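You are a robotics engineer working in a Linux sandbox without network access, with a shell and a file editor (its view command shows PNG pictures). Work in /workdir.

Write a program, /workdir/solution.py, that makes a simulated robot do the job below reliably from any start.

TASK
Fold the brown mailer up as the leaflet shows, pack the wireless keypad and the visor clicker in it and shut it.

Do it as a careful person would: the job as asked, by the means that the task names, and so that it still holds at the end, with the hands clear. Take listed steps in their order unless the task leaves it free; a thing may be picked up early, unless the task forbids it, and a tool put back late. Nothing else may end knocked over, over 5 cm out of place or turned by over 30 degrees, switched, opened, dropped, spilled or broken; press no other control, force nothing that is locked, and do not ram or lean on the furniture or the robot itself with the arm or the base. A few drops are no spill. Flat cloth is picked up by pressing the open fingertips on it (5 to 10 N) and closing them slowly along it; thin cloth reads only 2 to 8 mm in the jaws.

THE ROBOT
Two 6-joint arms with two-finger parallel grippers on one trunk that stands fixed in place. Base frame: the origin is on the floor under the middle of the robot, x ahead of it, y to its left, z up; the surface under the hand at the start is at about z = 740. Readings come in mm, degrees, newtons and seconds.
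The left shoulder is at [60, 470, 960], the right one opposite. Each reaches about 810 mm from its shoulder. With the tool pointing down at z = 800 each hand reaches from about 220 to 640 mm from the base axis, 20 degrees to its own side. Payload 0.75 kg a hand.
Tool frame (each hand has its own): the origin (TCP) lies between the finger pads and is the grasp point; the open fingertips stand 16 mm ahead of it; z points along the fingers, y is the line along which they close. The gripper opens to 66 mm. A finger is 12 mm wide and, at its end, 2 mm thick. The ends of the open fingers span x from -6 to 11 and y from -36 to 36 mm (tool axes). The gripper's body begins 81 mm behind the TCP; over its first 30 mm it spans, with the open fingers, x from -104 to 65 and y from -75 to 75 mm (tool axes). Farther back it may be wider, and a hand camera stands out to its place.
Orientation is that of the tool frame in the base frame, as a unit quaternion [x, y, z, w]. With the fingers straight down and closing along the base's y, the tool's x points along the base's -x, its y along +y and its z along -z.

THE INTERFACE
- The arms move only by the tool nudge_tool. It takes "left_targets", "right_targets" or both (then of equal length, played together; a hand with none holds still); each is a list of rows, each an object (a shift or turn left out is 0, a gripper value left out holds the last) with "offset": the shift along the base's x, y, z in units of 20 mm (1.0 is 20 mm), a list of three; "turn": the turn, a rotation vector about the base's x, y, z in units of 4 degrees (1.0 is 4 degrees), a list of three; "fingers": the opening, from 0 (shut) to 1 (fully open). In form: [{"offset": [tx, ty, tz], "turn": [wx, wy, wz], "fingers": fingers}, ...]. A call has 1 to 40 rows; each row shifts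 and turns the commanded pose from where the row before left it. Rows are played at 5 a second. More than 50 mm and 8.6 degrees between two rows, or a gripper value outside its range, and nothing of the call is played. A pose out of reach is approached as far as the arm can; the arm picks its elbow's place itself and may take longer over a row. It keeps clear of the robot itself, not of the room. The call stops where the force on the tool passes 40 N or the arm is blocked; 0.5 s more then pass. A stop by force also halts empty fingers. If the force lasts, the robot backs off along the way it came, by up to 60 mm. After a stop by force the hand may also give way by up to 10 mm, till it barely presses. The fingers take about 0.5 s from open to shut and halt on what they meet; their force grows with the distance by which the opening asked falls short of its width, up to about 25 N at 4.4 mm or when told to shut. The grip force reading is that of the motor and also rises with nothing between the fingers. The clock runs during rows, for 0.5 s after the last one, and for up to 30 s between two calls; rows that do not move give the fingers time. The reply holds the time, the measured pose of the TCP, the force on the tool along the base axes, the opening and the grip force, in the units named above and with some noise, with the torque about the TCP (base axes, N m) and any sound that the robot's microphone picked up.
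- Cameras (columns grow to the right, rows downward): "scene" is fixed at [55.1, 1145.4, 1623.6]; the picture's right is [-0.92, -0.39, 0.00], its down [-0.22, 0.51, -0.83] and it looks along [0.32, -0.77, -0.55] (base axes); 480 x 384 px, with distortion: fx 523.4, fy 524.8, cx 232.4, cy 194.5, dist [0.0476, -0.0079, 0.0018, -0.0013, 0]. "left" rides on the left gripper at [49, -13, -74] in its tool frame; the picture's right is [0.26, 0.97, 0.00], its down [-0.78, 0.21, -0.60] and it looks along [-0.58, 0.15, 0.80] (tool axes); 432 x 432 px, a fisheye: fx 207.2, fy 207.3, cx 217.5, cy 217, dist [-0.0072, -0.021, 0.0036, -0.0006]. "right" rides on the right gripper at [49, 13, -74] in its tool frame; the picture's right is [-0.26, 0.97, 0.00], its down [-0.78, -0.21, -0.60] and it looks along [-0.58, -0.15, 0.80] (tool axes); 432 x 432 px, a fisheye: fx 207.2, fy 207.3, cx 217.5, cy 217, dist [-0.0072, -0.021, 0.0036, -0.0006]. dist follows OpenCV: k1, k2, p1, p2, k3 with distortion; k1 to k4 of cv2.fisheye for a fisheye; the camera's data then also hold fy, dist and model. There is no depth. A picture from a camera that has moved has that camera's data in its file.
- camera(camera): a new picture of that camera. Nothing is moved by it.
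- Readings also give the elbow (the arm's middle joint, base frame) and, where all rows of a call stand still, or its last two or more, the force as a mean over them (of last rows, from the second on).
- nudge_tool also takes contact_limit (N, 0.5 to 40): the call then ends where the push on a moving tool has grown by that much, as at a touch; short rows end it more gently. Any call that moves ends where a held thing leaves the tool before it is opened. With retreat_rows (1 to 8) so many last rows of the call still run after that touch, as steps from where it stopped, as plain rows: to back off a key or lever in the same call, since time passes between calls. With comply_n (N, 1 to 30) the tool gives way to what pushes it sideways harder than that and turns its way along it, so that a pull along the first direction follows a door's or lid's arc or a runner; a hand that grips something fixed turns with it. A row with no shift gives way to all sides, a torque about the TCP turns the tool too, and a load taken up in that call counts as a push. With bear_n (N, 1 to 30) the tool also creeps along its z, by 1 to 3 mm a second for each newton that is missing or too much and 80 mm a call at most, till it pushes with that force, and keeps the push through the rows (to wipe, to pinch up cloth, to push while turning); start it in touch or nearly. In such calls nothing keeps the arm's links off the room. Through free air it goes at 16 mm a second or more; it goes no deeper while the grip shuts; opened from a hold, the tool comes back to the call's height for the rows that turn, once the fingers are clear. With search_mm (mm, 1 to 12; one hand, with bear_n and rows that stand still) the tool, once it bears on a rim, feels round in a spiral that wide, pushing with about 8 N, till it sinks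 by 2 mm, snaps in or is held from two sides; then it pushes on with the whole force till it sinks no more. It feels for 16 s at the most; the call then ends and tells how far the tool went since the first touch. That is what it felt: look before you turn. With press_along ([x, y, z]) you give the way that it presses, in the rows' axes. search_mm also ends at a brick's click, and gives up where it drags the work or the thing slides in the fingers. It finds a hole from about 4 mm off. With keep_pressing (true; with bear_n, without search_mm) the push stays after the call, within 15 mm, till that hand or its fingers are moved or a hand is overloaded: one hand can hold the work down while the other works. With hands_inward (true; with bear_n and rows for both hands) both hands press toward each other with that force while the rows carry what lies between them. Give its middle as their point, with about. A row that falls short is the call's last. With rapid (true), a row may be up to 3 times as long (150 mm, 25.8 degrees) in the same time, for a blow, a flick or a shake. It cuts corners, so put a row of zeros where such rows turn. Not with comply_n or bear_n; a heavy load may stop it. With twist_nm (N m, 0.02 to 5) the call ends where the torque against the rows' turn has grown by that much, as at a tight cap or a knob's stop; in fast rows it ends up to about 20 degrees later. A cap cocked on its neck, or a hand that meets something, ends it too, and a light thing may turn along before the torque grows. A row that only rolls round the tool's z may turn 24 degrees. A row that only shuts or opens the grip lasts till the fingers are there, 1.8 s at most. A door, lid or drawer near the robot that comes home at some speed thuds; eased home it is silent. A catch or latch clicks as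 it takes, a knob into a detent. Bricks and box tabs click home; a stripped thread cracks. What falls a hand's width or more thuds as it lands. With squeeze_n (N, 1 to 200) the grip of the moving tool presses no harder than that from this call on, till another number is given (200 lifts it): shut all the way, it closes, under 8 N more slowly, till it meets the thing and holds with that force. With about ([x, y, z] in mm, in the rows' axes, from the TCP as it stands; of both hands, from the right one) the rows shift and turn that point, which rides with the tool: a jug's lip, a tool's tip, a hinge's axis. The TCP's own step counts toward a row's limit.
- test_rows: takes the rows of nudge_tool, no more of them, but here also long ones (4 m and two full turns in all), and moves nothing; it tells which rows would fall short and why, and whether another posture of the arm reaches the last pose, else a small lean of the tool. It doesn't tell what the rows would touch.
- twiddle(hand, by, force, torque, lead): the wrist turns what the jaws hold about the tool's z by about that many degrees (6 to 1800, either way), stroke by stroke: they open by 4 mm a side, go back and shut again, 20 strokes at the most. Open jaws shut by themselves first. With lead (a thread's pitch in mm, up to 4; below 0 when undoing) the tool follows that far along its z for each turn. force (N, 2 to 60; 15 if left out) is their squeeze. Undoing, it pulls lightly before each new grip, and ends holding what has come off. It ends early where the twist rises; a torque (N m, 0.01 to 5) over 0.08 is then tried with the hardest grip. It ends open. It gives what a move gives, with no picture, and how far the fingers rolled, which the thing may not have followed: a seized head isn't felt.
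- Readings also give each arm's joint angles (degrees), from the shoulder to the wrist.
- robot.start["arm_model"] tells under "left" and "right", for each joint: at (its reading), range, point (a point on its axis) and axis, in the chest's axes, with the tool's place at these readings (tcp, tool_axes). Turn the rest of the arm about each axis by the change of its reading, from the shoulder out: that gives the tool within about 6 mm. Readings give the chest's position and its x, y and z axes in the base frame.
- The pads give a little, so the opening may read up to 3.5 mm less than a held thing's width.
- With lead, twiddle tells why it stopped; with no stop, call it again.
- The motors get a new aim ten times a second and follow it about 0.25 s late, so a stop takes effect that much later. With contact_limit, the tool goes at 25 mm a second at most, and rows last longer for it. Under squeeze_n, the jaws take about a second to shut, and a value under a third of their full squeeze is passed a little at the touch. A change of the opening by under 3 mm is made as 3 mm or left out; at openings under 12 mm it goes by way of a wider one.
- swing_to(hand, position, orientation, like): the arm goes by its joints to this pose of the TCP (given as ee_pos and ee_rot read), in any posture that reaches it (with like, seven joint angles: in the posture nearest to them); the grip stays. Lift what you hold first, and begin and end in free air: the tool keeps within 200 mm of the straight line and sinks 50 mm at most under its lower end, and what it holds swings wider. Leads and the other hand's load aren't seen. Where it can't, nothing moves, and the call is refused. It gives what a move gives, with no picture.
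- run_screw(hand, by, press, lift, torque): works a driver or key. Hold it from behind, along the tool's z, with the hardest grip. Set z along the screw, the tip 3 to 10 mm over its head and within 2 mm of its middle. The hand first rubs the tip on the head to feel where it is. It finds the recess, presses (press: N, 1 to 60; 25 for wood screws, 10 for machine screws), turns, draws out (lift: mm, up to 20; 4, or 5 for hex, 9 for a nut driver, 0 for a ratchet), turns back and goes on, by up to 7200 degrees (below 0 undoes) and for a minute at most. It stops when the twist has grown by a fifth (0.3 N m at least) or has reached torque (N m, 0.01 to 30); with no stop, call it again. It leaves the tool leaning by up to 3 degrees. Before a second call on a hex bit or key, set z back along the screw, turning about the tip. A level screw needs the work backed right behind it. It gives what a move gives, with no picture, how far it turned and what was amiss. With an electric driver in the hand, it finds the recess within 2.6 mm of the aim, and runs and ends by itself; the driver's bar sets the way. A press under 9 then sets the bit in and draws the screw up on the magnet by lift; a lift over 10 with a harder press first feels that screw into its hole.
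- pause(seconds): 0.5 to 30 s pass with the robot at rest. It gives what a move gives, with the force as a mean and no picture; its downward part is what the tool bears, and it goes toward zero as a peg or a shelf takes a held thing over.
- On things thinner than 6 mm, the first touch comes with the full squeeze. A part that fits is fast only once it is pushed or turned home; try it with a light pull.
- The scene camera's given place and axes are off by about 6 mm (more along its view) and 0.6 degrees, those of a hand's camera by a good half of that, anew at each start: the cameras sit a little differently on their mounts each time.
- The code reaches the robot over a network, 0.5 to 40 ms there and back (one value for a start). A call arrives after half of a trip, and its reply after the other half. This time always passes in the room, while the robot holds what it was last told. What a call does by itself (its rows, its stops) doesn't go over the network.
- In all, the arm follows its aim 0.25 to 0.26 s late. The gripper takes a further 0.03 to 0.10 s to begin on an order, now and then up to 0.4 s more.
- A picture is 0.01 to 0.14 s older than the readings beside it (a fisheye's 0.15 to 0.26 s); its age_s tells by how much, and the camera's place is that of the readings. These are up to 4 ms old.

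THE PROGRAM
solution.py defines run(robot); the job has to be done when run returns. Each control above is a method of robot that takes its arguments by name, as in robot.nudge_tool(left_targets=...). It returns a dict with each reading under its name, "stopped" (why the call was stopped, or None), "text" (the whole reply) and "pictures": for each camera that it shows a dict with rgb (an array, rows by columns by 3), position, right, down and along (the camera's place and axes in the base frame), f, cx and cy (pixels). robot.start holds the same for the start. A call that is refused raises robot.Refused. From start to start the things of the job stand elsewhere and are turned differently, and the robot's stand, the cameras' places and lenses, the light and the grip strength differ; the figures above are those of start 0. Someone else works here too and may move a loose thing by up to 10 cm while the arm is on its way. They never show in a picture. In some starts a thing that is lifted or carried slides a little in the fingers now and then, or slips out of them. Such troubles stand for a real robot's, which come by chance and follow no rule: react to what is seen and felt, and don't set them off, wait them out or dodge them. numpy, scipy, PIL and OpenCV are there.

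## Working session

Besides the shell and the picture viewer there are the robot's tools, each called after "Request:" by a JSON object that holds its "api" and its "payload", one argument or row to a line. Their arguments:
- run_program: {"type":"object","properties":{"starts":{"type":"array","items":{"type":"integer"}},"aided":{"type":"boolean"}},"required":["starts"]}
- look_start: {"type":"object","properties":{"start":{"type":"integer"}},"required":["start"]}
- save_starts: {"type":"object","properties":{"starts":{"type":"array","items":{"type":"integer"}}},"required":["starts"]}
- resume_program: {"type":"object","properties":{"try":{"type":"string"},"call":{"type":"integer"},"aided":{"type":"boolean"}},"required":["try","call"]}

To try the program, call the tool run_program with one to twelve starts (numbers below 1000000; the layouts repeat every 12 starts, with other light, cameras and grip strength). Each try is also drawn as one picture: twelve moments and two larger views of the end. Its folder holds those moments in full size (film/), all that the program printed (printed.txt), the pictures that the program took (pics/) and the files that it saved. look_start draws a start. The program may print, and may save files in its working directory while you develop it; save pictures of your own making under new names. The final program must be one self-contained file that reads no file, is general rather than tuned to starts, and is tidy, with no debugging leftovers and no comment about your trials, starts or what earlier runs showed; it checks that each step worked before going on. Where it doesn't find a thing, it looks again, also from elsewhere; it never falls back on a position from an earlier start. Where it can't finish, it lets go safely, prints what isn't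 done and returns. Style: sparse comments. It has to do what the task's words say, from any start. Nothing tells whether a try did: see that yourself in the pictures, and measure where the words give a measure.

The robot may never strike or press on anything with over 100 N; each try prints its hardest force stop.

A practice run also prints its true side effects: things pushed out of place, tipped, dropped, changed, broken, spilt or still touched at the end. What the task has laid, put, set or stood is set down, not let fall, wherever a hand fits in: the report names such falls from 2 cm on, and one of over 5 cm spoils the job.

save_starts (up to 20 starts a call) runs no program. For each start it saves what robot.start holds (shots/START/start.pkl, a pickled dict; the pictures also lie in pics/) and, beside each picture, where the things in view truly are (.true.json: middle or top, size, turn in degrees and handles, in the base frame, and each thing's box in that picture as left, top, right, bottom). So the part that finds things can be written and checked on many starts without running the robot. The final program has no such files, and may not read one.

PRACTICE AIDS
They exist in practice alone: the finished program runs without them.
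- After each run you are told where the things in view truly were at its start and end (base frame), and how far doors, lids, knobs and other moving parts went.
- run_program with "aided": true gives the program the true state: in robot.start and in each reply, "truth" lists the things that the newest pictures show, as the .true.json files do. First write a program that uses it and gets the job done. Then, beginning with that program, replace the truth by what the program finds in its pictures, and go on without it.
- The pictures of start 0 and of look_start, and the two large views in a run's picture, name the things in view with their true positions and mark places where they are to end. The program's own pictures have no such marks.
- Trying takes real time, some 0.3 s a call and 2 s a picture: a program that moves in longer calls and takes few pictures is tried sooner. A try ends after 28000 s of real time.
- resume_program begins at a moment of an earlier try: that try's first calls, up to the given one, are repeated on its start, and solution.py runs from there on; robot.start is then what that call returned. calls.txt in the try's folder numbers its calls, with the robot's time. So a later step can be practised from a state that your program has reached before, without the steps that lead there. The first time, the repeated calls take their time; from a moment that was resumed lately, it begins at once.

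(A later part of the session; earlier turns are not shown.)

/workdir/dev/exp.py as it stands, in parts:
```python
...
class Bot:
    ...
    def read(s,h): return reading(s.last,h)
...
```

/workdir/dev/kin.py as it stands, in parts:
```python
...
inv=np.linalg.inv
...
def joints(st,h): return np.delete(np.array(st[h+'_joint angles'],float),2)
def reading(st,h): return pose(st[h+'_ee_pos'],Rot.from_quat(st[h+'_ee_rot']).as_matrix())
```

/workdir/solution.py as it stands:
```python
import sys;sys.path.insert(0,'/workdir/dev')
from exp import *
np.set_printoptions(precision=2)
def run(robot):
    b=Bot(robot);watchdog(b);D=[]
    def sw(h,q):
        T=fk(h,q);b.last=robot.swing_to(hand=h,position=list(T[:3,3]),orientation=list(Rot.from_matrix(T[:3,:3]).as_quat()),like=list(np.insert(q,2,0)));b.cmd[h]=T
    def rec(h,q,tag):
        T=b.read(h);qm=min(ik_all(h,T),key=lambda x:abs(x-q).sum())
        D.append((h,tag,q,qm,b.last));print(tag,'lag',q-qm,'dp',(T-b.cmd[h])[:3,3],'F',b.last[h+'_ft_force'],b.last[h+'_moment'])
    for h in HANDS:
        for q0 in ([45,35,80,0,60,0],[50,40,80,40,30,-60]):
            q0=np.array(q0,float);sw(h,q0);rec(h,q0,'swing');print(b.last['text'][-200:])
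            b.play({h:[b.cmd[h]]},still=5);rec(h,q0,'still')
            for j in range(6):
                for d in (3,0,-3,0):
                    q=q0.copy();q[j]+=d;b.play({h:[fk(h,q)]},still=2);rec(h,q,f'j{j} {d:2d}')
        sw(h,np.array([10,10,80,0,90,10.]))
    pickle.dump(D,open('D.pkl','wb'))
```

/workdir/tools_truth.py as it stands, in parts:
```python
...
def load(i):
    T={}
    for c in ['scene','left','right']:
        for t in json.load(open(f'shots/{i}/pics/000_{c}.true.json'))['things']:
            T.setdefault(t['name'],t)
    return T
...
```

```bash
cd /workdir; grep "lag" runs/006_start55/printed.txt | cut -c1-130 | head -68
```

```text
swing lag [-0.25 -0.18  0.    0.19 -0.29 -0.52] dp [-2.11 -0.19 -1.71] F [1.7, -0.8, 2.3] [0.11, 0.15, 0.03]
still lag [-0.26 -0.21 -0.17  0.19 -0.1  -0.53] dp [-2.41  0.01 -2.71] F [-0.1, -1.9, 3.1] [0.13, 0.18, 0.03]
j0  3 lag [ 0.2  -0.43 -0.15  0.01 -0.16 -0.12] dp [-0.22  2.91 -4.61] F [-2.2, 2.0, 2.0] [0.13, 0.06, -0.03]
j0  0 lag [-0.14 -0.74 -0.06  0.04 -0.25 -0.09] dp [-2.71  1.11 -6.91] F [-1.5, 1.6, 2.3] [0.16, 0.18, -0.03]
j0 -3 lag [-0.14 -0.68 -0.15  0.14 -0.04 -0.11] dp [-2.31  1.02 -6.81] F [-1.1, 0.7, 1.2] [0.05, 0.15, 0.01]
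j0  0 lag [ 0.21 -0.69 -0.13 -0.05 -0.07  0.05] dp [-0.51  2.91 -6.81] F [-1.1, 1.8, 1.0] [0.09, 0.1, 0.04]
j1  3 lag [ 0.2  -0.68 -0.04  0.08 -0.2   0.18] dp [-0.47  3.27 -6.14] F [-6.4, 5.6, 1.8] [-0.08, 0.0, 0.04]
j1  0 lag [ 0.16 -3.17  0.11 -0.03 -0.19  0.1 ] dp [ -4.11   6.01 -27.61] F [2.1, -1.1, -3.2] [-0.07, -0.12, -0.04]
j1 -3 lag [ 0.19 -2.8   0.08 -0.09 -0.04  0.09] dp [ -2.26   4.26 -24.68] F [6.4, -6.3, -2.0] [0.16, 0.15, 0.01]
j1  0 lag [ 0.18 -0.05 -0.31 -0.05  0.09  0.16] dp [-0.11  2.11 -2.01] F [1.2, -0.4, 3.0] [0.12, 0.16, 0.02]
j2  3 lag [ 0.2  -0.4   0.07  0.14  0.14  0.06] dp [ 1.54  1.56 -3.11] F [0.5, -0.3, 2.4] [-0.05, -0.06, -0.06]
j2  0 lag [ 0.13 -0.46 -0.54  0.07  0.07  0.02] dp [-1.71  3.71 -6.81] F [-6.4, 6.2, 0.7] [-0.11, -0.13, -0.04]
j2 -3 lag [ 0.11 -0.6  -0.26  0.03 -0.2  -0.15] dp [-1.5  3.  -7. ] F [-6.6, 6.0, -0.3] [-0.16, -0.22, -0.03]
j2  0 lag [ 0.14 -0.68  0.1  -0.02  0.04 -0.04] dp [ 0.39  1.31 -5.51] F [1.2, -2.0, 2.2] [0.14, 0.19, 0.0]
j3  3 lag [ 0.06 -0.62 -0.04 -0.06 -0.11 -0.18] dp [-1.07  1.59 -5.72] F [-2.9, 2.0, 0.0] [-0.04, -0.13, 0.0]
j3  0 lag [ 0.06 -0.64 -0.02  0.01 -0.13  0.02] dp [-0.91  1.71 -5.81] F [0.5, 0.2, 1.3] [-0.03, 0.03, 0.01]
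j3 -3 lag [ 0.03 -0.72  0.04 -0.08 -0.19 -0.13] dp [-1.29  1.37 -6.22] F [-0.8, 1.7, 1.1] [-0.08, -0.06, -0.04]
j3  0 lag [-0.07 -0.74  0.06  0.38 -0.24 -0.17] dp [-1.01  1.81 -6.31] F [-2.0, 2.8, 0.8] [-0.05, -0.1, -0.07]
j4  3 lag [-0.06 -0.76 -0.02 -0.07  0.42 -0.11] dp [-0.72 -0.38 -6.67] F [1.3, -1.1, 1.0] [-0.14, -0.16, -0.03]
j4  0 lag [-0.07 -0.74 -0.07  0.05 -0.49 -0.03] dp [-2.91  2.21 -7.01] F [-0.7, 0.7, 1.4] [0.15, 0.16, -0.01]
j4 -3 lag [-0.06 -0.77 -0.06 -0.02 -0.34 -0.04] dp [-2.57  1.77 -7.39] F [0.4, 0.1, 1.6] [0.11, 0.15, -0.03]
j4  0 lag [-0.05 -0.73 -0.1   0.02  0.05 -0.09] dp [-1.61  1.11 -7.01] F [-2.5, 1.9, 0.5] [-0.17, -0.17, -0.02]
j5  3 lag [-0.06 -0.7  -0.21  0.02  0.16  0.02] dp [-1.81  1.11 -7.21] F [1.4, -2.9, 1.1] [0.14, 0.09, -0.01]
j5  0 lag [-0.04 -0.73 -0.19  0.03  0.14 -0.34] dp [-1.71  1.31 -7.41] F [0.7, -0.6, 1.9] [0.15, 0.15, 0.0]
j5 -3 lag [-0.06 -0.78 -0.19  0.15  0.09 -0.44] dp [-1.71  1.61 -7.81] F [-1.6, 2.4, 0.4] [-0.18, -0.15, 0.01]
j5  0 lag [-0.03 -0.79 -0.19 -0.06  0.08  0.43] dp [-2.01  1.41 -7.91] F [-0.5, 0.6, 0.3] [-0.02, -0.04, -0.01]
swing lag [ 0.25 -0.24 -0.32 -0.11 -0.49  0.22] dp [-0.86  3.44 -5.1 ] F [-0.9, 2.4, 2.3] [0.12, 0.13, -0.12]
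still lag [ 0.24 -0.32 -0.19  0.03 -0.62  0.05] dp [-0.96  3.24 -5.4 ] F [-1.3, 1.0, 1.9] [0.11, 0.13, -0.12]
j0  3 lag [ 0.01 -0.33 -0.3   0.23  0.24 -0.21] dp [-0.36  1.89 -5.4 ] F [-2.0, 3.4, 1.3] [-0.11, -0.17, 0.11]
j0  0 lag [-0.24 -0.38 -0.33 -0.13  0.22  0.15] dp [-3.16  0.14 -5.8 ] F [0.1, 0.7, 2.0] [-0.04, -0.03, 0.02]
j0 -3 lag [-0.1  -0.41 -0.31 -0.25 -0.05  0.27] dp [-2.82  0.89 -6.2 ] F [-2.4, 2.3, 2.4] [-0.06, -0.15, 0.12]
j0  0 lag [ 0.03 -0.39 -0.48  0.02  0.04  0.11] dp [-1.76  2.74 -7.2 ] F [0.2, 1.7, 1.1] [0.04, 0.09, -0.07]
j1  3 lag [-0.04 -0.25 -0.36  0.29  0.01 -0.04] dp [-1.86  2.22 -5.11] F [-0.2, 1.4, 1.4] [-0.01, 0.13, -0.02]
j1  0 lag [-0.04 -2.74 -0.4   0.01  0.01  0.08] dp [ -5.66   6.14 -31.6 ] F [5.3, -5.9, -4.3] [0.0, -0.08, 0.02]
j1 -3 lag [ 0.   -2.57 -0.68 -0.21  0.04  0.22] dp [ -4.98   5.68 -31.7 ] F [7.4, -6.5, -3.9] [0.14, 0.1, -0.11]
j1  0 lag [-0.01 -0.02 -0.72  0.04  0.05  0.12] dp [-2.36  2.94 -4.8 ] F [-2.5, 2.5, 1.8] [-0.07, -0.11, 0.09]
j2  3 lag [ 0.01 -0.12 -0.54 -0.33 -0.    0.68] dp [-2.24  2.2  -4.27] F [1.9, -1.5, 1.9] [0.11, 0.14, -0.13]
j2  0 lag [ 0.01 -0.23 -0.76 -0.22 -0.14  0.42] dp [-3.46  3.34 -7.3 ] F [-6.8, 5.8, 1.3] [-0.06, -0.22, 0.12]
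j2 -3 lag [-0.09 -0.22 -0.84  0.65 -0.02 -0.48] dp [-3.32  3.79 -8.66] F [-5.8, 5.8, 0.6] [-0.07, -0.09, 0.06]
j2  0 lag [-0.05 -0.25 -0.27  0.03 -0.02  0.02] dp [-1.76  1.24 -4.5 ] F [1.3, -0.6, 2.5] [0.06, 0.03, -0.06]
j3  3 lag [-0.05 -0.28 -0.31  0.46 -0.06 -0.1 ] dp [-1.77  1.99 -5.51] F [-2.3, 1.7, 1.3] [-0.02, -0.17, 0.05]
j3  0 lag [-0.09 -0.28 -0.33 -0.58 -0.06  0.72] dp [-2.86  0.54 -4.6 ] F [1.1, -0.5, 1.4] [0.02, -0.04, -0.01]
j3 -3 lag [-0.04 -0.36 -0.26 -0.31 -0.17  0.3 ] dp [-2.55  1.16 -5.48] F [0.2, -0.5, 1.3] [0.01, 0.06, -0.02]
j3  0 lag [-0.07 -0.29 -0.5   0.31  0.03 -0.06] dp [-2.46  2.44 -6.6 ] F [-0.1, 0.0, 2.3] [0.09, 0.11, -0.15]
j4  3 lag [-0.08 -0.37 -0.36 -0.01  0.34  0.15] dp [-1.32  1.28 -5.81] F [-1.5, 1.9, 1.8] [-0.02, -0.18, 0.09]
j4  0 lag [-0.05 -0.37 -0.42  0.07 -0.45  0.27] dp [-3.76  2.44 -7.2 ] F [-2.3, 3.1, 2.4] [0.11, 0.15, -0.12]
j4 -3 lag [-0.08 -0.37 -0.42  0.05 -0.64 -0.04] dp [-4.63  2.25 -7.61] F [-4.1, 5.2, 2.5] [0.07, 0.16, -0.13]
j4  0 lag [-0.09 -0.43 -0.32  0.18 -0.23 -0.23] dp [-3.06  1.84 -7.  ] F [-5.4, 5.2, 2.3] [-0.09, -0.15, 0.1]
j5  3 lag [-0.05 -0.43 -0.37 -0.13 -0.18  0.73] dp [-2.96  1.84 -7.  ] F [-4.9, 4.3, 0.7] [-0.02, -0.15, 0.03]
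j5  0 lag [-0.08 -0.49 -0.31  0.12 -0.2  -0.16] dp [-2.96  1.84 -7.5 ] F [-3.7, 4.8, 2.4] [0.05, 0.14, -0.1]
j5 -3 lag [-0.03 -0.5  -0.36 -0.2   0.01 -0.02] dp [-2.26  1.84 -7.5 ] F [-1.7, 1.7, 1.3] [-0.03, -0.02, 0.07]
j5  0 lag [-0.04 -0.54 -0.28 -0.07 -0.1   0.58] dp [-2.36  1.74 -7.6 ] F [-1.0, 1.6, 1.6] [0.03, -0.07, 0.0]
swing lag [ 0.18 -0.15 -0.21  0.04 -0.06 -0.24] dp [-0.01 -2.41 -2.41] F [0.5, 1.0, 2.9] [-0.1, 0.15, -0.02]
still lag [ 0.19 -0.38 -0.05 -0.07 -0.2  -0.07] dp [-0.21 -2.31 -3.71] F [0.5, -0.7, 2.5] [-0.17, 0.13, -0.02]
j0  3 lag [ 0.26 -0.55  0.    0.18 -0.14 -0.13] dp [ 1.08 -3.11 -4.91] F [-0.3, -0.7, 1.5] [0.08, -0.03, 0.0]
j0  0 lag [ 0.07 -0.49 -0.09 -0.13 -0.17  0.35] dp [-1.31 -1.61 -4.81] F [-1.1, -1.1, 1.1] [0.02, -0.11, -0.04]
j0 -3 lag [-0.26 -0.65 -0.27  0.04 -0.16  0.07] dp [-4.01 -0.72 -7.21] F [-3.9, -4.4, 1.0] [0.15, -0.1, -0.01]
j0  0 lag [ 0.29 -0.79 -0.08 -0.03 -0.27  0.01] dp [-0.41 -3.91 -7.51] F [0.5, 0.6, 1.7] [-0.12, 0.03, 0.02]
j1  3 lag [ 0.17 -0.21 -0.49  0.04  0.3  -0.04] dp [-0.57 -2.87 -4.14] F [-1.9, -2.7, 1.4] [0.15, -0.11, 0.01]
j1  0 lag [ 0.16 -2.88 -0.11  0.04 -0.41 -0.04] dp [ -4.91  -7.11 -26.11] F [-0.8, -0.9, -4.2] [0.18, -0.12, 0.0]
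j1 -3 lag [ 0.19 -2.51 -0.09 -0.01 -0.31  0.01] dp [ -3.06  -5.36 -23.08] F [4.7, 4.3, -2.6] [-0.13, 0.11, 0.01]
j1  0 lag [ 0.16 -0.27 -0.18  0.03  0.03 -0.04] dp [-0.01 -2.11 -3.31] F [1.0, 0.9, 4.1] [-0.15, 0.23, -0.01]
j2  3 lag [ 0.13 -0.41 -0.12  0.05  0.13 -0.07] dp [ 0.04 -1.76 -4.11] F [1.8, 1.3, 1.8] [-0.09, 0.11, 0.01]
j2  0 lag [ 0.19 -0.38 -0.39 -0.03 -0.38  0.02] dp [-1.91 -4.21 -5.41] F [-6.0, -6.0, 1.1] [0.09, -0.11, 0.02]
j2 -3 lag [ 0.16 -0.35 -0.7   0.04 -0.27 -0.11] dp [-2.7 -4.9 -7. ] F [-5.9, -5.1, 0.6] [-0.17, 0.09, 0.0]
j2  0 lag [ 0.12 -0.39 -0.12 -0.02 -0.02  0.05] dp [-0.41 -1.81 -4.11] F [1.5, 1.6, 3.2] [-0.17, 0.2, -0.03]
j3  3 lag [ 0.11 -0.4  -0.16  0.19  0.06  0.16] dp [ 0.03 -2.19 -4.42] F [1.1, 0.7, 1.6] [-0.17, 0.12, 0.01]
j3  0 lag [ 0.1  -0.45 -0.19 -0.12 -0.1   0.12] dp [-1.31 -2.01 -5.01] F [1.0, 0.4, 1.1] [0.01, 0.08, -0.05]
```

```bash
cd /workdir
mkdir -p src; cat > src/a_geom.py <<'E'
import cv2
import numpy as np
from numpy.linalg import inv, norm
from scipy.ndimage import gaussian_filter, map_coordinates
from scipy.optimize import least_squares
from scipy.spatial.transform import Rotation

TABLE = 740.0
HANDS = ("left", "right")
SIDE = {"left": -1, "right": 1}
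OTHER = {"left": "right", "right": "left"}
UP = np.array([0.0, 0.0, 1.0])


class Trouble(Exception):
    """A step that could not be done."""


# ---------------------------------------------------------------- geometry

def pose(p=(0, 0, 0), R=np.eye(3)):
    T = np.eye(4)
    T[:3, :3], T[:3, 3] = R, p
    return T


def unit(v):
    v = np.asarray(v, float)
    return v / (norm(v, axis=-1, keepdims=True) + 1e-12)


def sin(deg):
    return np.sin(np.radians(deg))


def cos(deg):
    return np.cos(np.radians(deg))


def heading(v):
    return np.degrees(np.arctan2(v[1], v[0]))


def wrap(deg):
    return (deg + 180) % 360 - 180


def rot(axis, deg):
    R, i, j = np.eye(3), (axis + 1) % 3, (axis + 2) % 3
    R[i, i] = R[j, j] = cos(deg)
    R[j, i], R[i, j] = sin(deg), -sin(deg)
    return R


def turn(vector):
    return cv2.Rodrigues(np.radians(np.asarray(vector, float)))[0]


def turn_of(R):
    return Rotation.from_matrix(R[:3, :3]).as_rotvec(degrees=True)


def aim(z, y):
    z, y = unit(z), np.asarray(y, float)
    y = unit(y - z * (y @ z))
    return np.array([np.cross(y, z), y, z]).T


def at(T, points):
    return np.asarray(points, float) @ T[:3, :3].T + T[:3, 3]


def small(x):
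    return pose(x[:3], turn(x[3:6]))


def on_table(x, y, yaw):
    return pose((x, y, TABLE), rot(2, yaw))


def shifted(T, v):
    return pose(T[:3, 3] + v, T[:3, :3])


def between(A, B, t):
    R = turn(t * turn_of(B[:3, :3] @ A[:3, :3].T)) @ A[:3, :3]
    return pose(A[:3, 3] + t * (B[:3, 3] - A[:3, 3]), R)


DOWN = aim((0, 0, -1), (0, 1, 0))


# -------------------------------------------------------------- kinematics

Q_LOW = np.array([-175.0, -104, 2, -175, -105, -175])
Q_HIGH = np.array([175.0, 70, 178, 175, 126, 175])
FLANGE = aim((1, 0, 0), (0, 1, 0))
UPPER_ARM = np.hypot(60, 300)


def shoulder(hand):
    return np.array([60.0, -470.0 * SIDE[hand], 960.0])


def chain(hand, q):
    """The tool's pose, and a point and the axis of each joint."""
    s, p, R = SIDE[hand], shoulder(hand), np.eye(3)
    links = ((2, s, q[0], (0, 0, 0)), (1, 1, q[1], (60, 0, 300)), (1, 1, q[2] - 90, (200, 0, 0)),
             (0, s, q[3], (100, 0, 0)), (1, 1, q[4], (105, 0, 0)), (0, s, q[5], (95, 0, 0)))
    points, axes = [], []
    for axis, sign, angle, link in links:
        points.append(p)
        axes.append(sign * R[:, axis])
        R = R @ rot(axis, sign * angle)
        p = p + R @ link
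    return pose(p, R @ FLANGE), np.array(points), np.array(axes)


def forward(hand, q):
    return chain(hand, q)[0]


def postures(hand, T):
    """Both wrist postures that give this pose, whatever the joints' ranges."""
    s, w = SIDE[hand], T[:3, 3] - 200 * T[:3, 2] - shoulder(hand)
    r, d = np.hypot(w[0], w[1]), norm(w)
    if not 20 < d < UPPER_ARM + 299.9:
        return []
    lean = 90 - heading((r, w[2])) - np.degrees(np.arccos((UPPER_ARM ** 2 + d * d - 9e4) / (2 * UPPER_ARM * d)))
    q2 = lean - heading((300, 60))
    dip = heading((r - UPPER_ARM * sin(lean), UPPER_ARM * cos(lean) - w[2]))
    R = (rot(2, heading(w)) @ rot(1, dip)).T @ T[:3, :3] @ FLANGE.T
    bend = np.degrees(np.arccos(np.clip(R[0, 0], -1, 1)))
    return [np.array([s * heading(w), q2, dip + 90 - q2, s * heading((-k * R[2, 0], k * R[1, 0])), k * bend,
                      s * heading((k * R[0, 2], k * R[0, 1]))]) for k in (1, -1)]


# ----------------------------------------------------------------- cameras

class View:
    """One picture with its lens and its place."""

    def __init__(self, picture):
        self.rgb = np.asarray(picture["rgb"])
        self.lens = picture
        self.fisheye = picture.get("model") == "fisheye"
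        self.dist = np.array(picture.get("dist", np.zeros(5)), float)
        self.focus = np.array([picture["f"], picture.get("fy", picture["f"])])
        self.centre = np.array([picture["cx"], picture["cy"]])
        u, _, v = np.linalg.svd(np.array([picture["right"], picture["down"], picture["along"]], float).T)
        self.given = pose(picture["position"], u @ v)
        self.T = self.given
        self.smooth = gaussian_filter(self.rgb.astype(np.float32), (0.6, 0.6, 0))
        self.light = self.smooth.mean(2)
        self.white = np.percentile(self.light, 85)
        self.warm = (self.smooth[..., 0] - self.smooth[..., 2]) / (3 * self.light + 0.1 * self.white)

    def project(self, points, T=None):
        T = self.T if T is None else T
        Q, d = (np.asarray(points, float) - T[:3, 3]) @ T[:3, :3], self.dist
        if self.fisheye:
            r = np.hypot(Q[..., 0], Q[..., 1]) + 1e-9
            a = np.minimum(np.arctan2(r, Q[..., 2]), 1.7)
            b = a * a
            xy = Q[..., :2] * (a * (1 + b * (d[0] + b * (d[1] + b * (d[2] + b * d[3])))) / r)[..., None]
        else:
            x, y = np.moveaxis(np.clip(Q[..., :2] / np.maximum(Q[..., 2:], 1), -1.2, 1.2), -1, 0)
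            b = x * x + y * y
            k = 1 + b * (d[0] + b * (d[1] + b * d[4]))
            xy = np.stack([x * k + 2 * d[2] * x * y + d[3] * (b + 2 * x * x),
                           y * k + d[2] * (b + 2 * y * y) + 2 * d[3] * x * y], -1)
        return xy * self.focus + self.centre

    def rays(self, pixels, T=None):
        T = self.T if T is None else T
        want = (np.asarray(pixels, float) - self.centre) / self.focus
        xy = want.copy()
        for _ in range(7):
            r = norm(xy, axis=-1, keepdims=True) + 1e-9
            D = np.concatenate([xy * np.sin(r) / r, np.cos(r)] if self.fisheye else [xy, np.ones_like(r)], -1)
            xy += want - (self.project(100 * D, np.eye(4)) - self.centre) / self.focus
        return unit(D) @ T[:3, :3].T

    def inside(self, pixels, border=3):
        ok = np.all((pixels > border) & (pixels < np.array(self.light.shape[::-1]) - 1 - border), -1)
        return ok & (norm(pixels - self.centre, axis=-1) < 218 - border) if self.fisheye else ok

    def sample(self, layer, pixels):
        return map_coordinates(layer, [pixels[..., 1], pixels[..., 0]], order=1, mode="nearest")
E
cat > src/b_model.py <<'E'


# -------------------------------------------------------------- the mailer
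# Its frame lies on the table under the middle of the floor panel: x to the right, y toward the lid.

CARD = 3.0
HALF_X, HALF_Y, WALL = 88.5, 56.5, 61.0


def both_halves(half):
    return half + [(-x, y) for x, y in reversed(half)]


def blank():
    """Panel name: parent, a point of its crease, the way it lies from there, its outline."""
    panels = {
        "floor": (None, (0, 0), (0, 1), both_halves([(88.5, -56.5), (88.5, 56.5)])),
        "front": ("floor", (0, -56.5), (0, -1), both_halves([(85, -117.3), (85, -56.5)])),
        "back": ("floor", (0, 56.5), (0, 1), both_halves([(85, 56.5), (85, 117.5)])),
        "lid": ("back", (0, 117.5), (0, 1), both_halves([(77, 117.5), (77, 227)])),
        "tuck": ("lid", (0, 227), (0, 1), both_halves([(72, 227), (72, 264), (69.5, 273), (63, 279.5), (54, 282)])),
    }
    ear = [(85, 59), (133, 59), (137, 63), (137, 99.5), (113, 114.5), (85, 114.5)]
    wing = [(77, 120), (90, 123), (102, 130), (112, 139.5), (121, 151.5), (128, 166), (128, 202.5), (77, 221.5)]
    for hand, s in SIDE.items():
        for name, parent, x, outline in (
                ("front ear", "front", 85, [(x, -y) for x, y in reversed(ear)]),
                ("back ear", "back", 85, ear),
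                ("outer", "floor", 88.5, [(88.5, -57.7), (149.3, -57.7), (149.3, 57.7), (88.5, 57.7)]),
                ("top", hand + " outer", 149.3, [(149.3, -53.7), (156.3, -53.7), (156.3, 53.7), (149.3, 53.7)]),
                ("inner", hand + " top", 156.3, [(156.3, -53.7), (215, -51.7), (215, 51.7), (156.3, 53.7)]),
                ("wing", "lid", 77, wing)):
            panels[hand + " " + name] = (parent, (s * x, 0), (s, 0), [(s * a, b) for a, b in outline[::s]])
    return {name: (parent, np.array([*crease, CARD / 2]), np.array([*way, 0.0]), np.array(outline, float))
            for name, (parent, crease, way, outline) in panels.items()}


PANELS = blank()
CREASES = [name for name in PANELS if name != "floor"]


def unfold(M, angles):
    """For each panel, the transform from the flat blank to where it is now."""
    frames = {"floor": M}
    for name in CREASES:
        parent, crease, way, _ = PANELS[name]
        R = turn(np.cross(way, UP) * angles.get(name, 0.0))
        frames[name] = frames[parent] @ pose(crease - R @ crease, R)
    return frames


def rim_samples(step=5.0):
    """Points along each panel's outline: the panel, the point, the outward normal."""
    rows = []
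    for k, (_, _, _, outline) in enumerate(PANELS.values()):
        for a, b in zip(outline, np.roll(outline, -1, 0)):
            n, out = int(norm(b - a) / step), unit((b[1] - a[1], a[0] - b[0]))
            rows += [(k, *(a + (b - a) * (i + 0.5) / n), CARD / 2, *out, 0) for i in range(n)]
    rows = np.array(rows)
    return rows[:, 0].astype(int), rows[:, 1:4], rows[:, 4:7]


RIM_PANEL, RIM_POINT, RIM_OUT = rim_samples()


def depth_in(outline, xy):
    """How far points lie inside a convex outline."""
    edge = np.roll(outline, -1, 0) - outline
    out = unit(edge[:, ::-1] * (1, -1))
    return ((outline * out).sum(1) - xy @ out.T).min(-1)


def cast(frames, eye, rays, grow=0.0):
    """For each ray, the distance to the first panel that it meets, and that panel's number."""
    best, which = np.full(len(rays), np.inf), np.full(len(rays), -1)
    for k, name in enumerate(PANELS):
        F = frames[name]
        o, d = (eye - F[:3, 3]) @ F[:3, :3], rays @ F[:3, :3]
        t = (CARD / 2 - o[2]) / np.where(np.abs(d[:, 2]) < 1e-6, 1e-6, d[:, 2])
        hit = (t > 0) & (t < best) & (depth_in(PANELS[name][3], o[:2] + t[:, None] * d[:, :2]) > -grow)
        best[hit], which[hit] = t[hit], k
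    return best, which
E
cat > src/c_fit.py <<'E'


# ------------------------------------------------- fitting it to pictures

def rim_now(frames, index, lift):
    F = np.array([frames[name] for name in PANELS])[RIM_PANEL[index]]
    return np.einsum("nij,nj->ni", F[:, :3, :3], RIM_POINT[index] + lift[:, None] * UP) + F[:, :3, 3]


def silhouette(view, frames):
    """The rim samples that show against the background: number, face, pixel, outward way in the picture."""
    index, eye = np.arange(len(RIM_PANEL)), view.T[:3, 3]
    R = np.array([frames[name][:3, :3] for name in PANELS])[RIM_PANEL]
    P = rim_now(frames, index, np.zeros(len(index)))
    out, face = np.einsum("nij,nj->ni", R, RIM_OUT), R[:, :, 2]
    sight = unit(P - eye)
    across = unit(np.cross(sight, np.cross(face, out)))
    across *= np.sign((across * out).sum(1))[:, None]
    lift = CARD / 2 * np.sign((across * face).sum(1))
    P = P + lift[:, None] * face
    far = norm(P - eye, axis=1)
    beside = unit(P + across * (3.5 * far / view.focus[0] + 1.5)[:, None] - eye)
    pixel = view.project(P)
    along = unit(view.project(P + 0.5 * np.cross(face, out)) - pixel)
    way = along[:, ::-1] * (1, -1)
    way *= np.sign(((view.project(P + 0.5 * across) - pixel) * way).sum(1))[:, None]
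    ok = (cast(frames, eye, beside)[1] < 0) & view.inside(pixel, 5) & (np.abs((sight * face).sum(1)) > 0.15)
    return index[ok], lift[ok], pixel[ok], way[ok]


def match_edges(view, frames, reach):
    """Seeks the step from brown to not brown near each silhouette sample."""
    index, lift, pixel, way = silhouette(view, frames)
    steps = np.arange(-reach - 2, reach + 2.1, 0.5)
    line = pixel[:, None] + way[:, None] * steps[:, None]
    warm, light = view.sample(view.warm, line), view.sample(view.light, line)
    lit = view.inside(line) & (light > 0.36 * view.white)
    drop = (warm[:, :-8] - warm[:, 8:]) * lit[:, :-8] * lit[:, 8:]
    slope = warm[:, 3:-5] - warm[:, 5:-3]
    k = np.clip(((drop > 0.045) * slope).argmax(1), 1, slope.shape[1] - 2)
    i = np.arange(len(k))
    a, b, c = slope[i, k - 1], slope[i, k], slope[i, k + 1]
    offset = steps[k + 4] + 0.25 * np.clip((a - c) / np.minimum(a - 2 * b + c, -1e-9), -1, 1)
    ok = drop[i, k] > 0.045
    seen = lit[:, len(steps) // 2 - 4] & lit[:, len(steps) // 2 + 4]
    return index[ok], lift[ok], (pixel + way * offset[:, None])[ok], way[ok], int(seen.sum())


def locate_camera(view, frames, reach=28):
    """Moves the view's camera till the mailer's outline fits. Returns the number and share of samples that do."""
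    for r in [r for r in (28, 20, 12, 6) if r <= reach] + [3, 2]:
        index, lift, found, way, seen = match_edges(view, frames, r)
        if len(index) < 40:
            return 0, 0.0
        P = rim_now(frames, index, lift)
        fit = least_squares(lambda x: ((view.project(P, view.T @ small(x)) - found) * way).sum(1),
                            np.zeros(6), loss="cauchy", f_scale=max(0.5, r / 6), max_nfev=12)
        view.T = view.T @ small(fit.x)
    good = np.abs(fit.fun) < 1
    view.matches = index[good], lift[good], found[good], way[good]
    return int(good.sum()), good.sum() / max(seen, 1)
E
cat > dev/mk.py <<'E'
import sys,glob
s=''.join(open(f).read() for f in sorted(glob.glob('/workdir/src/*.py')))
open('/workdir/dev/lib.py','w').write(s)
if len(sys.argv)>1: s+='\n'+open('/workdir/dev/harness.py').read()+'\n'+open(sys.argv[1]).read()
open('/workdir/solution.py','w').write(s)
compile(s,'solution.py','exec')
E
python3 dev/mk.py; cat > dev/t1.py <<'E'
import sys;sys.path[:0]=['/workdir','/workdir/dev']
from lib import *
import pickle,time
np.set_printoptions(precision=2,suppress=True,linewidth=200)
L=pickle.load(open('runs/005_start19/log.pkl','rb'))['log']
F=unfold(on_table(315,5,-84),{})
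for i in [0,1,2,3,4,5,6,7,8,9,52,53,59,62,64]:
    v=View(L[i]['pic']);t=time.time();r=locate_camera(v,F);print(i,r,(v.T-v.given)[:3,3],turn_of(v.T@inv(v.given)),round(time.time()-t,2))
E
timeout 200 python3 dev/t1.py
```

```text
0 (197, np.float64(0.8040816326530612)) [-2.64 -9.38  0.92] [-0.05 -1.25  0.32] 0.07
1 (188, np.float64(0.8623853211009175)) [-4.4  -5.94 -0.58] [ 1.13 -1.31  1.1 ] 0.08
2 (236, np.float64(0.8613138686131386)) [-1.   -1.62 -7.64] [ 2.02 -0.33  0.25] 0.08
3 (177, np.float64(0.8309859154929577)) [-3.77  2.21 -5.63] [ 1.51 -0.82  1.33] 0.07
4 (186, np.float64(0.8303571428571429)) [-2.29 -8.04 -0.49] [ 0.51 -1.89  0.57] 0.08
5 (195, np.float64(0.8590308370044053)) [-1.6  -8.78 -0.04] [ 0.47 -1.86  0.86] 0.07
6 (127, np.float64(0.679144385026738)) [-5.63 -4.37 -0.3 ] [ 1.01 -1.45  1.17] 0.07
7 (175, np.float64(0.9210526315789473)) [ 3.42 -7.02 -1.96] [ 0.36 -2.8   0.59] 0.07
8 (199, np.float64(0.7803921568627451)) [-2.19  2.52 -0.83] [ 0.13 -1.81  1.44] 0.07
9 (183, np.float64(0.8318181818181818)) [ -7.94 -10.26  -1.33] [-0.8  -0.05 -0.91] 0.07
52 (141, np.float64(0.6588785046728972)) [ 1.46 -4.46 -0.84] [ 1.87  3.93 -3.75] 0.07
53 (132, np.float64(0.7058823529411765)) [-1.91 -2.86  7.36] [ 3.37  3.07 -3.09] 0.07
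59 (203, np.float64(0.8055555555555556)) [5.14 0.74 5.44] [ 4.06  2.92 -2.64] 0.08
62 (202, np.float64(0.8859649122807017)) [ 5.13 -0.25  3.03] [ 2.71  3.84 -3.39] 0.07
64 (145, np.float64(0.8011049723756906)) [10.19  0.46  8.63] [ 3.7   2.78 -3.14] 0.07
```

```bash
cd /workdir; cat > src/d_arms.py <<'E'


# ---------------------------------------------------------------- the arms

class Arm:
    """One arm: its calibration, the pose that it is told and the lag of its joints."""

    SPREAD = np.array([3, 3, 3, 4, 4, 4, 8, 8, 6, 3.5, 3.5, 3.5, 0.35, 0.35, 0.35])

    def __init__(self, hand, reply):
        self.hand = hand
        self.error = np.zeros(15)  # joint zeros, shift of the foot, camera mount
        self.lag = np.array([[-0.2, -2.75, -0.6, -0.15, -0.4, -0.25], [0.2, -0.15, 0.05, 0.15, 0.25, 0.25]])
        self.way = np.zeros(6)
        self.opening = 66.0
        self.update(reply)
        self.told = self.read
        self.goal = self.q

    def update(self, reply):
        h = self.hand
        self.read = pose(reply[h + "_ee_pos"], Rotation.from_quat(reply[h + "_ee_rot"]).as_matrix())
        self.angles = np.delete(np.array(reply[h + "_joint angles"], float), 2)
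        self.width = reply[h + "_grip_width"]
        self.force = np.array(reply.get(h + "_mean force", reply[h + "_ft_force"]), float)

    def corrected(self, read, angles, error):
        nominal, true = forward(self.hand, angles), forward(self.hand, angles + error[:6])
        return pose(read[:3, 3] + (true - nominal)[:3, 3] + error[6:9], true[:3, :3] @ nominal[:3, :3].T @ read[:3, :3])

    @property
    def T(self):
        return self.corrected(self.read, self.angles, self.error)

    @property
    def q(self):
        found = self.postures(self.T)
        return min(found, key=lambda q: np.abs(q - self.angles).sum()) if found else self.angles

    @property
    def target(self):
        return self.pose_at(self.goal)

    def pose_at(self, q):
        return shifted(forward(self.hand, q + self.error[:6]), self.error[6:9])

    def postures(self, T):
        return [q - self.error[:6] for q in postures(self.hand, shifted(T, -self.error[6:9]))]

    def solve(self, T, margin=2.0):
        """The joint readings for a true pose, with the wrist bent down and clear of its singularity."""
        for q in self.postures(T)[:1]:
            if q[4] > 8 + margin and np.all(q > Q_LOW + margin) and np.all(q < Q_HIGH - margin):
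                return q
        return None

    def lead(self, q, way):
        told = q + np.where(way == 0, self.lag.mean(0), np.where(way < 0, self.lag[0], self.lag[1]))
        return forward(self.hand, np.clip(told, Q_LOW + 0.5, Q_HIGH - 0.5))


def rows_between(A, B):
    return int(max(norm(B[:3, 3] - A[:3, 3]) / 48, norm(turn_of(B @ inv(A))) / 8.3)) + 1


class Hands:
    """Moves both arms in true coordinates."""

    def __init__(self, robot):
        self.robot, self.reply = robot, robot.start
        self.arms = {h: Arm(h, robot.start) for h in HANDS}

    def __getitem__(self, hand):
        return self.arms[hand]

    def take(self, reply):
        self.reply = reply
        for arm in self.arms.values():
            arm.update(reply)

    def swing(self, hand, q):
        arm = self[hand]
        T = arm.lead(q, np.zeros(6))
        self.take(self.robot.swing_to(hand=hand, position=T[:3, 3].tolist(), like=np.insert(q, 2, 0).tolist(),
                                      orientation=Rotation.from_matrix(T[:3, :3]).as_quat().tolist()))
        arm.told, arm.goal, arm.way = T, q, np.zeros(6)

    def send(self, told, still=0, **options):
        """Plays lists of commanded poses. Returns whether they ran to their end."""
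        count = max(map(len, told.values()))
        rows = {h: [] for h in told}
        now = {h: self[h].told for h in told}
        for i in range(count):
            to = {h: path[min(i, len(path) - 1)] for h, path in told.items()}
            n = max(rows_between(now[h], to[h]) for h in told)
            for h in told:
                rows[h] += n * [{"offset": ((to[h] - now[h])[:3, 3] / (20 * n)).tolist(),
                                 "turn": (turn_of(to[h] @ inv(now[h])) / (4 * n)).tolist(),
                                 "fingers": self[h].opening / 66}]
            now = to
        for h in told:
            rows[h] += still * [{"fingers": self[h].opening / 66}]
        for i in range(0, len(rows[h]), 40):
            self.take(self.robot.nudge_tool(**{h + "_targets": r[i:i + 40] for h, r in rows.items()}, **options))
            if self.reply["stopped"] or "out of reach" in self.reply["text"]:
                self.interrupted(told)
                return False
        for h in told:
            self[h].told = now[h]
        return True

    def interrupted(self, hands):
        for h in hands:
            self[h].told, self[h].goal, self[h].way = self[h].read, self[h].q, np.zeros(6)

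    def run(self, paths, still=0, **options):
        """Follows lists of joint readings, leading each joint by its friction."""
        told = {}
        for h, path in paths.items():
            arm, told[h] = self[h], []
            last = arm.goal
            for q in path:
                moved = np.abs(q - last) > 0.08
                arm.way = np.where(moved, np.sign(q - last), arm.way)
                last = np.where(moved, q, last)
                told[h].append(arm.lead(q, arm.way))
            arm.goal = path[-1]
        return self.send(told, still, **options)

    def joint_path(self, hand, poses):
        path = [self[hand].solve(T, 0.5) for T in poses]
        if any(q is None for q in path):
            raise Trouble(f"the {hand} arm cannot reach")
        return path

    def line(self, hand, T, step=15.0, start=None):
        A = self[hand].target if start is None else start
        n = int(max(norm((T - A)[:3, 3]) / step, norm(turn_of(T @ inv(A))) / min(6.0, step))) + 1
        return [between(A, T, (i + 1) / n) for i in range(n)]

    def follow(self, hand, poses, still=0, **options):
        return self.run({hand: self.joint_path(hand, poses)}, still, **options)

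    def move(self, hand, T, step=15.0, still=0, **options):
        return self.follow(hand, self.line(hand, T, step), still, **options)

    def arc(self, hand, q, start=None):
        start = self[hand].goal if start is None else start
        n = int(np.max(np.abs(q - start) * (1.8, 1.8, 1.8, 1, 1, 1)) / 7) + 1
        return [start + (q - start) * (i + 1) / n for i in range(n)]

    def settle(self, hand, within=1.0, tries=5):
        """Works the friction out of a hand that is in free air."""
        arm = self[hand]
        for _ in range(tries):
            if norm(at(arm.T, (0, 0, 16)) - at(arm.target, (0, 0, 16))) < within:
                break
            miss = arm.goal - arm.q
            for j in np.flatnonzero(arm.way):
                k = int(arm.way[j] > 0)
                arm.lag[k, j] += np.clip(0.8 * miss[j], -0.7, 0.7) * (j not in (3, 5))
            arm.way = np.where(np.abs(miss) > (0.05, 0.06, 0.07, 0.3, 0.15, 0.5), np.sign(miss), 0)
            self.send({hand: [arm.lead(arm.goal, arm.way)]}, 1)
        arm.way = np.zeros(6)
        self.send({hand: [arm.lead(arm.goal, arm.way)]})
        return norm((arm.T - arm.target)[:3, 3])

    def grip(self, hand, opening, **options):
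        self[hand].opening = opening
        self.send({hand: [self[hand].told]}, 3, **options)
        return self[hand].width

    def look(self, camera):
        view = View(self.robot.camera(camera=camera)["pictures"][camera])
        view.camera = camera
        if camera in HANDS:
            arm = self[camera]
            view.read, view.angles, view.mount = arm.read, arm.angles, MOUNT[camera]
            view.T = self.camera_pose(view, arm.error)
        return view

    def camera_pose(self, view, error):
        return self[view.camera].corrected(view.read, view.angles, error) @ small(error[9:]) @ view.mount
E
python3 - <<'E'
import sys;sys.path[:0]=['/workdir','/workdir/dev']
from lib import *
import pickle
np.set_printoptions(precision=4,suppress=True,linewidth=200)
import kin
for h in HANDS:
    A=[]
    for i in list(range(25)):
        d=pickle.load(open(f'/workdir/shots/{i}/start.pkl','rb'));A.append(inv(kin.reading(d,h))@View(d['pictures'][h]).given)
    A=np.array(A);print(A.mean(0),A.std(0).max(0),turn_of(A.mean(0)),[d['pictures'][h][k] for k in ('f','cx','cy')])
E
```

```text
[[  0.256   -0.7759  -0.5766  48.4995]
 [  0.9667   0.2052   0.1532 -12.7993]
 [ -0.0005  -0.5966   0.8025 -73.5944]
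 [  0.       0.       0.       1.    ]] [0.0014 0.0014 0.0012 0.4937] [-31.1713 -23.9492  72.4441] [207.2, 217.5, 217.0]
[[ -0.2565  -0.7757  -0.5766  48.7148]
 [  0.9665  -0.2059  -0.153   13.0175]
 [ -0.      -0.5965   0.8026 -74.0798]
 [  0.       0.       0.       1.    ]] [0.0014 0.0013 0.0014 0.8395] [-25.6674 -33.3654 100.826 ] [207.2, 217.5, 217.0]
```

```bash
cd /workdir; python3 - <<'E'
s=open('src/d_arms.py').read()
s=s.replace("""view.read, view.angles, view.mount = arm.read, arm.angles, MOUNT[camera]""","view.read, view.angles = arm.read, arm.angles")
s=s.replace("""        return self[view.camera].corrected(view.read, view.angles, error) @ small(error[9:]) @ view.mount
""","""        tool = self[view.camera].corrected(view.read, view.angles, error)
        return tool @ inv(view.read) @ view.given @ small(error[9:])
""")
open('src/d_arms.py','w').write(s)
E
cat > src/e_calib.py <<'E'


# ------------------------------------------------------------- calibration

def calibrate(hands, groups):
    """Fits both arms' errors to views of the flat blank. A group is [x, y, yaw] with the views taken there."""
    data = []
    for g, (_, views) in enumerate(groups):
        for view in views:
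            index, lift, found, way = [a[::3] for a in view.matches]
            data.append((g, view, RIM_POINT[index] + lift[:, None] * UP, found, way))
    first = np.ravel([place for place, _ in groups])

    def misses(x):
        errors = dict(zip(HANDS, x[:30].reshape(2, 15)))
        out = [x[:30] / np.tile(Arm.SPREAD, 2), (x[30:] - first) / 50]
        for g, view, P, found, way in data:
            T = hands.camera_pose(view, errors[view.camera])
            e = ((view.project(at(on_table(*x[30 + 3 * g:33 + 3 * g]), P), T) - found) * way).sum(1)
            out.append(0.7 * e / (1 + (e / 2) ** 2) ** 0.25)
        return np.concatenate(out)

    x = least_squares(misses, np.concatenate([hands[h].error for h in HANDS] + [first]), max_nfev=12).x
    for h, error in zip(HANDS, x[:30].reshape(2, 15)):
        hands[h].error = error
    for group, place in zip(groups, x[30:].reshape(-1, 3)):
        group[0] = place
    return np.sqrt(np.mean(misses(x)[len(x):] ** 2))


def viewpoints(arm, M, count):
    """Postures with well spread wrist angles whose camera sees the blank."""
    rng, found = np.random.default_rng(1), []
    for _ in range(2500):
        R = turn(rng.uniform(0, 45) * rot(2, rng.uniform(0, 360))[0]) @ rot(2, rng.uniform(0, 360)) @ DOWN
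        sight = R @ (-0.75, -0.15 * SIDE[arm.hand], 0.64)
        if sight[2] > -0.7:
            continue
        eye = at(M, (rng.uniform(-40, 40), rng.uniform(10, 70), 0)) + sight / sight[2] * rng.uniform(180, 250)
        T = pose(eye - R @ (49, 0, -74), R)
        q = arm.solve(T, 7)
        if q is not None and abs(q[3]) < 75 and T[2, 3] > 850 and 260 < T[0, 3] < 440 and at(T, (0, 0, -200))[0] > 190:
            found.append(q)
    found = np.array(found)
    chosen = [found[np.abs(found - np.median(found, 0)).sum(1).argmin()]]
    while len(chosen) < count:
        gaps = norm((found[:, None] - np.array(chosen)) * (2, 2, 1.5, 1, 1.3, 0.5), axis=2).min(1)
        chosen.append(found[gaps.argmax()])
    return sorted(chosen, key=lambda q: q[5])
E
cat > dev/harness.py <<'E'
# ---- dev harness
import os, pickle, threading, time, sys
np.set_printoptions(precision=1, suppress=True, linewidth=200)
class Spy:
    """wraps the robot: watchdog, call count, truth, picture log"""
    def __init__(s, robot):
        s.r = robot; s.start = robot.start; s.Refused = robot.Refused; s.n = 0; s.truth = {}; s.t = time.time(); s.log = []; s.last = robot.start
        s.note(robot.start)
        def dog():
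            while True:
                time.sleep(5)
                if time.time() - s.t > 240: print('WATCHDOG', flush=True); os._exit(3)
        threading.Thread(target=dog, daemon=True).start()
    def note(s, r):
        for t in r.get('truth', []) or []: s.truth[t['name'].replace('brown mailer ', '')] = dict(t, call=s.n)
    def __getattr__(s, name):
        def f(**kw):
            r = getattr(s.r, name)(**kw); s.n += 1; s.t = time.time(); s.note(r)
            if name != 'camera' and name != 'test_rows':
                s.last = r
                odd = [l for l in r['text'].split('\n') if l.split(':')[0].replace(' ', '_') not in KNOWN and 'joints allow' not in l and 'stops so far' not in l]
                if odd: print(f'  [{s.n}] ODD', '; '.join(odd)[:230])
            return r
        return f
    def M(s):
        m = s.truth['brown mailer']; return on_table(*m['centre'][:2], m['yaw'])
    def angles(s):
        return {SHORT(k): t['now'] for k, t in s.truth.items() if 'now' in t}
    def brief(s):
        m = s.truth['brown mailer']
        return f"box {m['centre']} {m['yaw']} tilt {m.get('tilt')} " + ' '.join(f"{ABBR(SHORT(k))}{'' if s.n - t['call'] < 3 else '?'}={t['now']:.0f}" for k, t in sorted(s.truth.items()) if abs(t.get('now', 0)) > 1.5)
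def SHORT(k): return k.replace(' wall top', ' top').replace(' wall', '').replace('lid wing', 'wing').replace(' flap', '')
def ABBR(k): return k.replace('left ', 'L').replace('right ', 'R').replace('front ear', 'fe').replace('back ear', 'be')
KNOWN = {'time', 'chest_position', 'chest_axes'} | {h + '_' + k for h in HANDS for k in ('ee_pos', 'ee_rot', 'ft_force', 'moment', 'grip_width', 'finger_force', 'joint_angles', 'elbow', 'mean_force')}
def dump_arms(H): return {h: dict(H[h].__dict__) for h in HANDS}
def load_arms(H, d):
    for h in HANDS: H[h].__dict__.update(d[h])
E
cat > dev/e1.py <<'E'
PARK={h:np.array([25,5,95,0,75,25.]) for h in HANDS}
def run(robot):
    R=Spy(robot);H=Hands(R);M=R.M();place=[M[0,3],M[1,3],heading(M[:,0])]
    for h in HANDS: H.swing(h,H[h].angles+[0,-2,0,0,0,0])
    H.run({h:H.arc(h,PARK[h]) for h in HANDS})
    G=[[place,[]]]
    for h in HANDS:
        for q in viewpoints(H[h],M,9):
            H.run({h:H.arc(h,q)},2);v=H.look(h);n,s=locate_camera(v,unfold(on_table(*G[0][0]),{}));print(h,q,n,round(s,2))
            if n>90 and s>.55: G[0][1].append(v)
        H.run({h:H.arc(h,PARK[h])})
    t=time.time();print(calibrate(H,G),G[0][0],time.time()-t)
    np.set_printoptions(precision=2)
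    for h in HANDS: print(H[h].error)
    for v in G[0][1]:
        T=H.camera_pose(v,H[v.camera].error);locate_camera(v,unfold(on_table(*G[0][0]),{}),12);print((v.T-T)[:3,3],turn_of(v.T@inv(T)))
    print('call',R.n);pickle.dump(dict(arms=dump_arms(H),place=G[0][0],n=R.n),open('/workdir/dev/cal55.pkl','wb'))
    V=[]
    # the right gripper seen by the left camera
    for w in (66,0):
        for h in HANDS: H.grip(h,w);V.append(('tips',h,w,H.look(h),H[h].T))
    TL=pose([330,90,880],aim([.1,-.55,-.83],[1,0,0]))
    for k in (1,-1):
        TL=pose([330,90,880],aim([0,-1,-.25],[k,0,0]))
        if H['left'].solve(TL) is not None: break
    H.grip('left',66)
    TL=pose([330,150,860],aim([.25,-.7,-.55],[1,0.3,0]));print(H['left'].solve(TL))
    H.run({'left':H.arc('left',H['left'].solve(TL))},2)
    for yaw in (0,30,60,90,120,150,180,-30,-60,-90,-120):
        q=H['right'].solve(pose([400,-80,775],rot(2,yaw)@DOWN))
        if q is None: continue
        H.run({'right':H.arc('right',q)},1);e=H.settle('right');print(yaw,e,H['right'].lag.ravel());V.append(('shape',yaw,0,H.look('left'),H['right'].T))
    pickle.dump([(a,b,c,v.lens,v.T,T) for a,b,c,v,T in V],open('V.pkl','wb'))
E
python3 dev/mk.py dev/e1.py; cat > dev/t2.py <<'E'
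import sys;sys.path[:0]=['/workdir','/workdir/dev']
from lib import *
import pickle,time
np.set_printoptions(precision=1,suppress=True,linewidth=200)
d=pickle.load(open('shots/55/start.pkl','rb'))
for h in HANDS:
    a=Arm(h,d)
    for q in viewpoints(a,on_table(315,5,-84),9): print(q,forward(h,q)[:3,3])
a=Arm('left',d);print(a.postures(pose([330,150,860],aim([.25,-.7,-.55],[1,0.3,0]))), aim([.25,-.7,-.55],[1,0.3,0]))
E
timeout 100 python3 dev/t2.py
```

```text
[  73.9   40.6   73.2  -45.2   45.  -166.7] [323.9 -83.2 879.6]
[  66.1   62.5   27.   -37.4   87.5 -134.3] [415.9 -32.5 888.7]
[ 46.2  55.9  45.9  15.8 117.9 -28.3] [336.1 112.  870. ]
[ 55.5  36.1  76.7  -1.   78.9 -27.9] [323.9  91.7 854.6]
[ 61.1  17.2 119.5 -72.   30.5 -22.3] [360.7 125.1 863.4]
[ 47.8  28.  100.   59.1  44.3  29.7] [306.1  20.  867.2]
[ 75.   42.   62.  -18.   50.2 142.2] [ 268.1 -121.4  897. ]
[ 58.6  24.5  99.1   5.3  16.4 149.5] [345.8  -8.9 889.2]
[ 53.1  61.   30.1  14.1  70.3 157.1] [416.3 -81.6 862.9]
[  74.6   59.2   38.3  -39.9   74.6 -162.6] [343.4  94.3 869.5]
[ 57.3  23.7 103.6 -57.   20.3 -90.4] [400.8 -46.7 884.9]
[ 44.9  55.1  35.9  -1.1 112.1 -62.1] [ 417.9 -118.4  893.1]
[ 55.5  12.6 110.2 -13.5  57.9 -35.2] [ 306.1 -182.3  881.4]
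[ 56.1  36.6  75.7  -5.7  84.6 -18.9] [ 325.4 -109.9  860.8]
[ 56.2  27.7 102.1  65.   34.5  30.4] [263.4  18.1 862.9]
[ 48.1  49.   53.5  40.9  53.  127.2] [416.6  83.5 903.1]
[ 54.6  29.5  92.9  16.8  15.6 150.3] [388.3  18.4 884. ]
[ 71.8  57.9  30.6 -18.7  68.  159.4] [323.9 143.7 902.7]
[array([  38. ,   12.8,  137.4,  124.3,   31.4, -151.1]), array([ 38. ,  12.8, 137.4, -55.7, -31.4,  28.9])] [[-0.2  0.9  0.3]
 [ 0.6  0.3 -0.8]
 [-0.8  0.  -0.6]]
```

```bash
cd /workdir; sed -i 's/pose(\[330,150,860\]/pose([340,85,850]/' dev/e1.py; python3 dev/mk.py dev/e1.py
```

```text
(no output)
```

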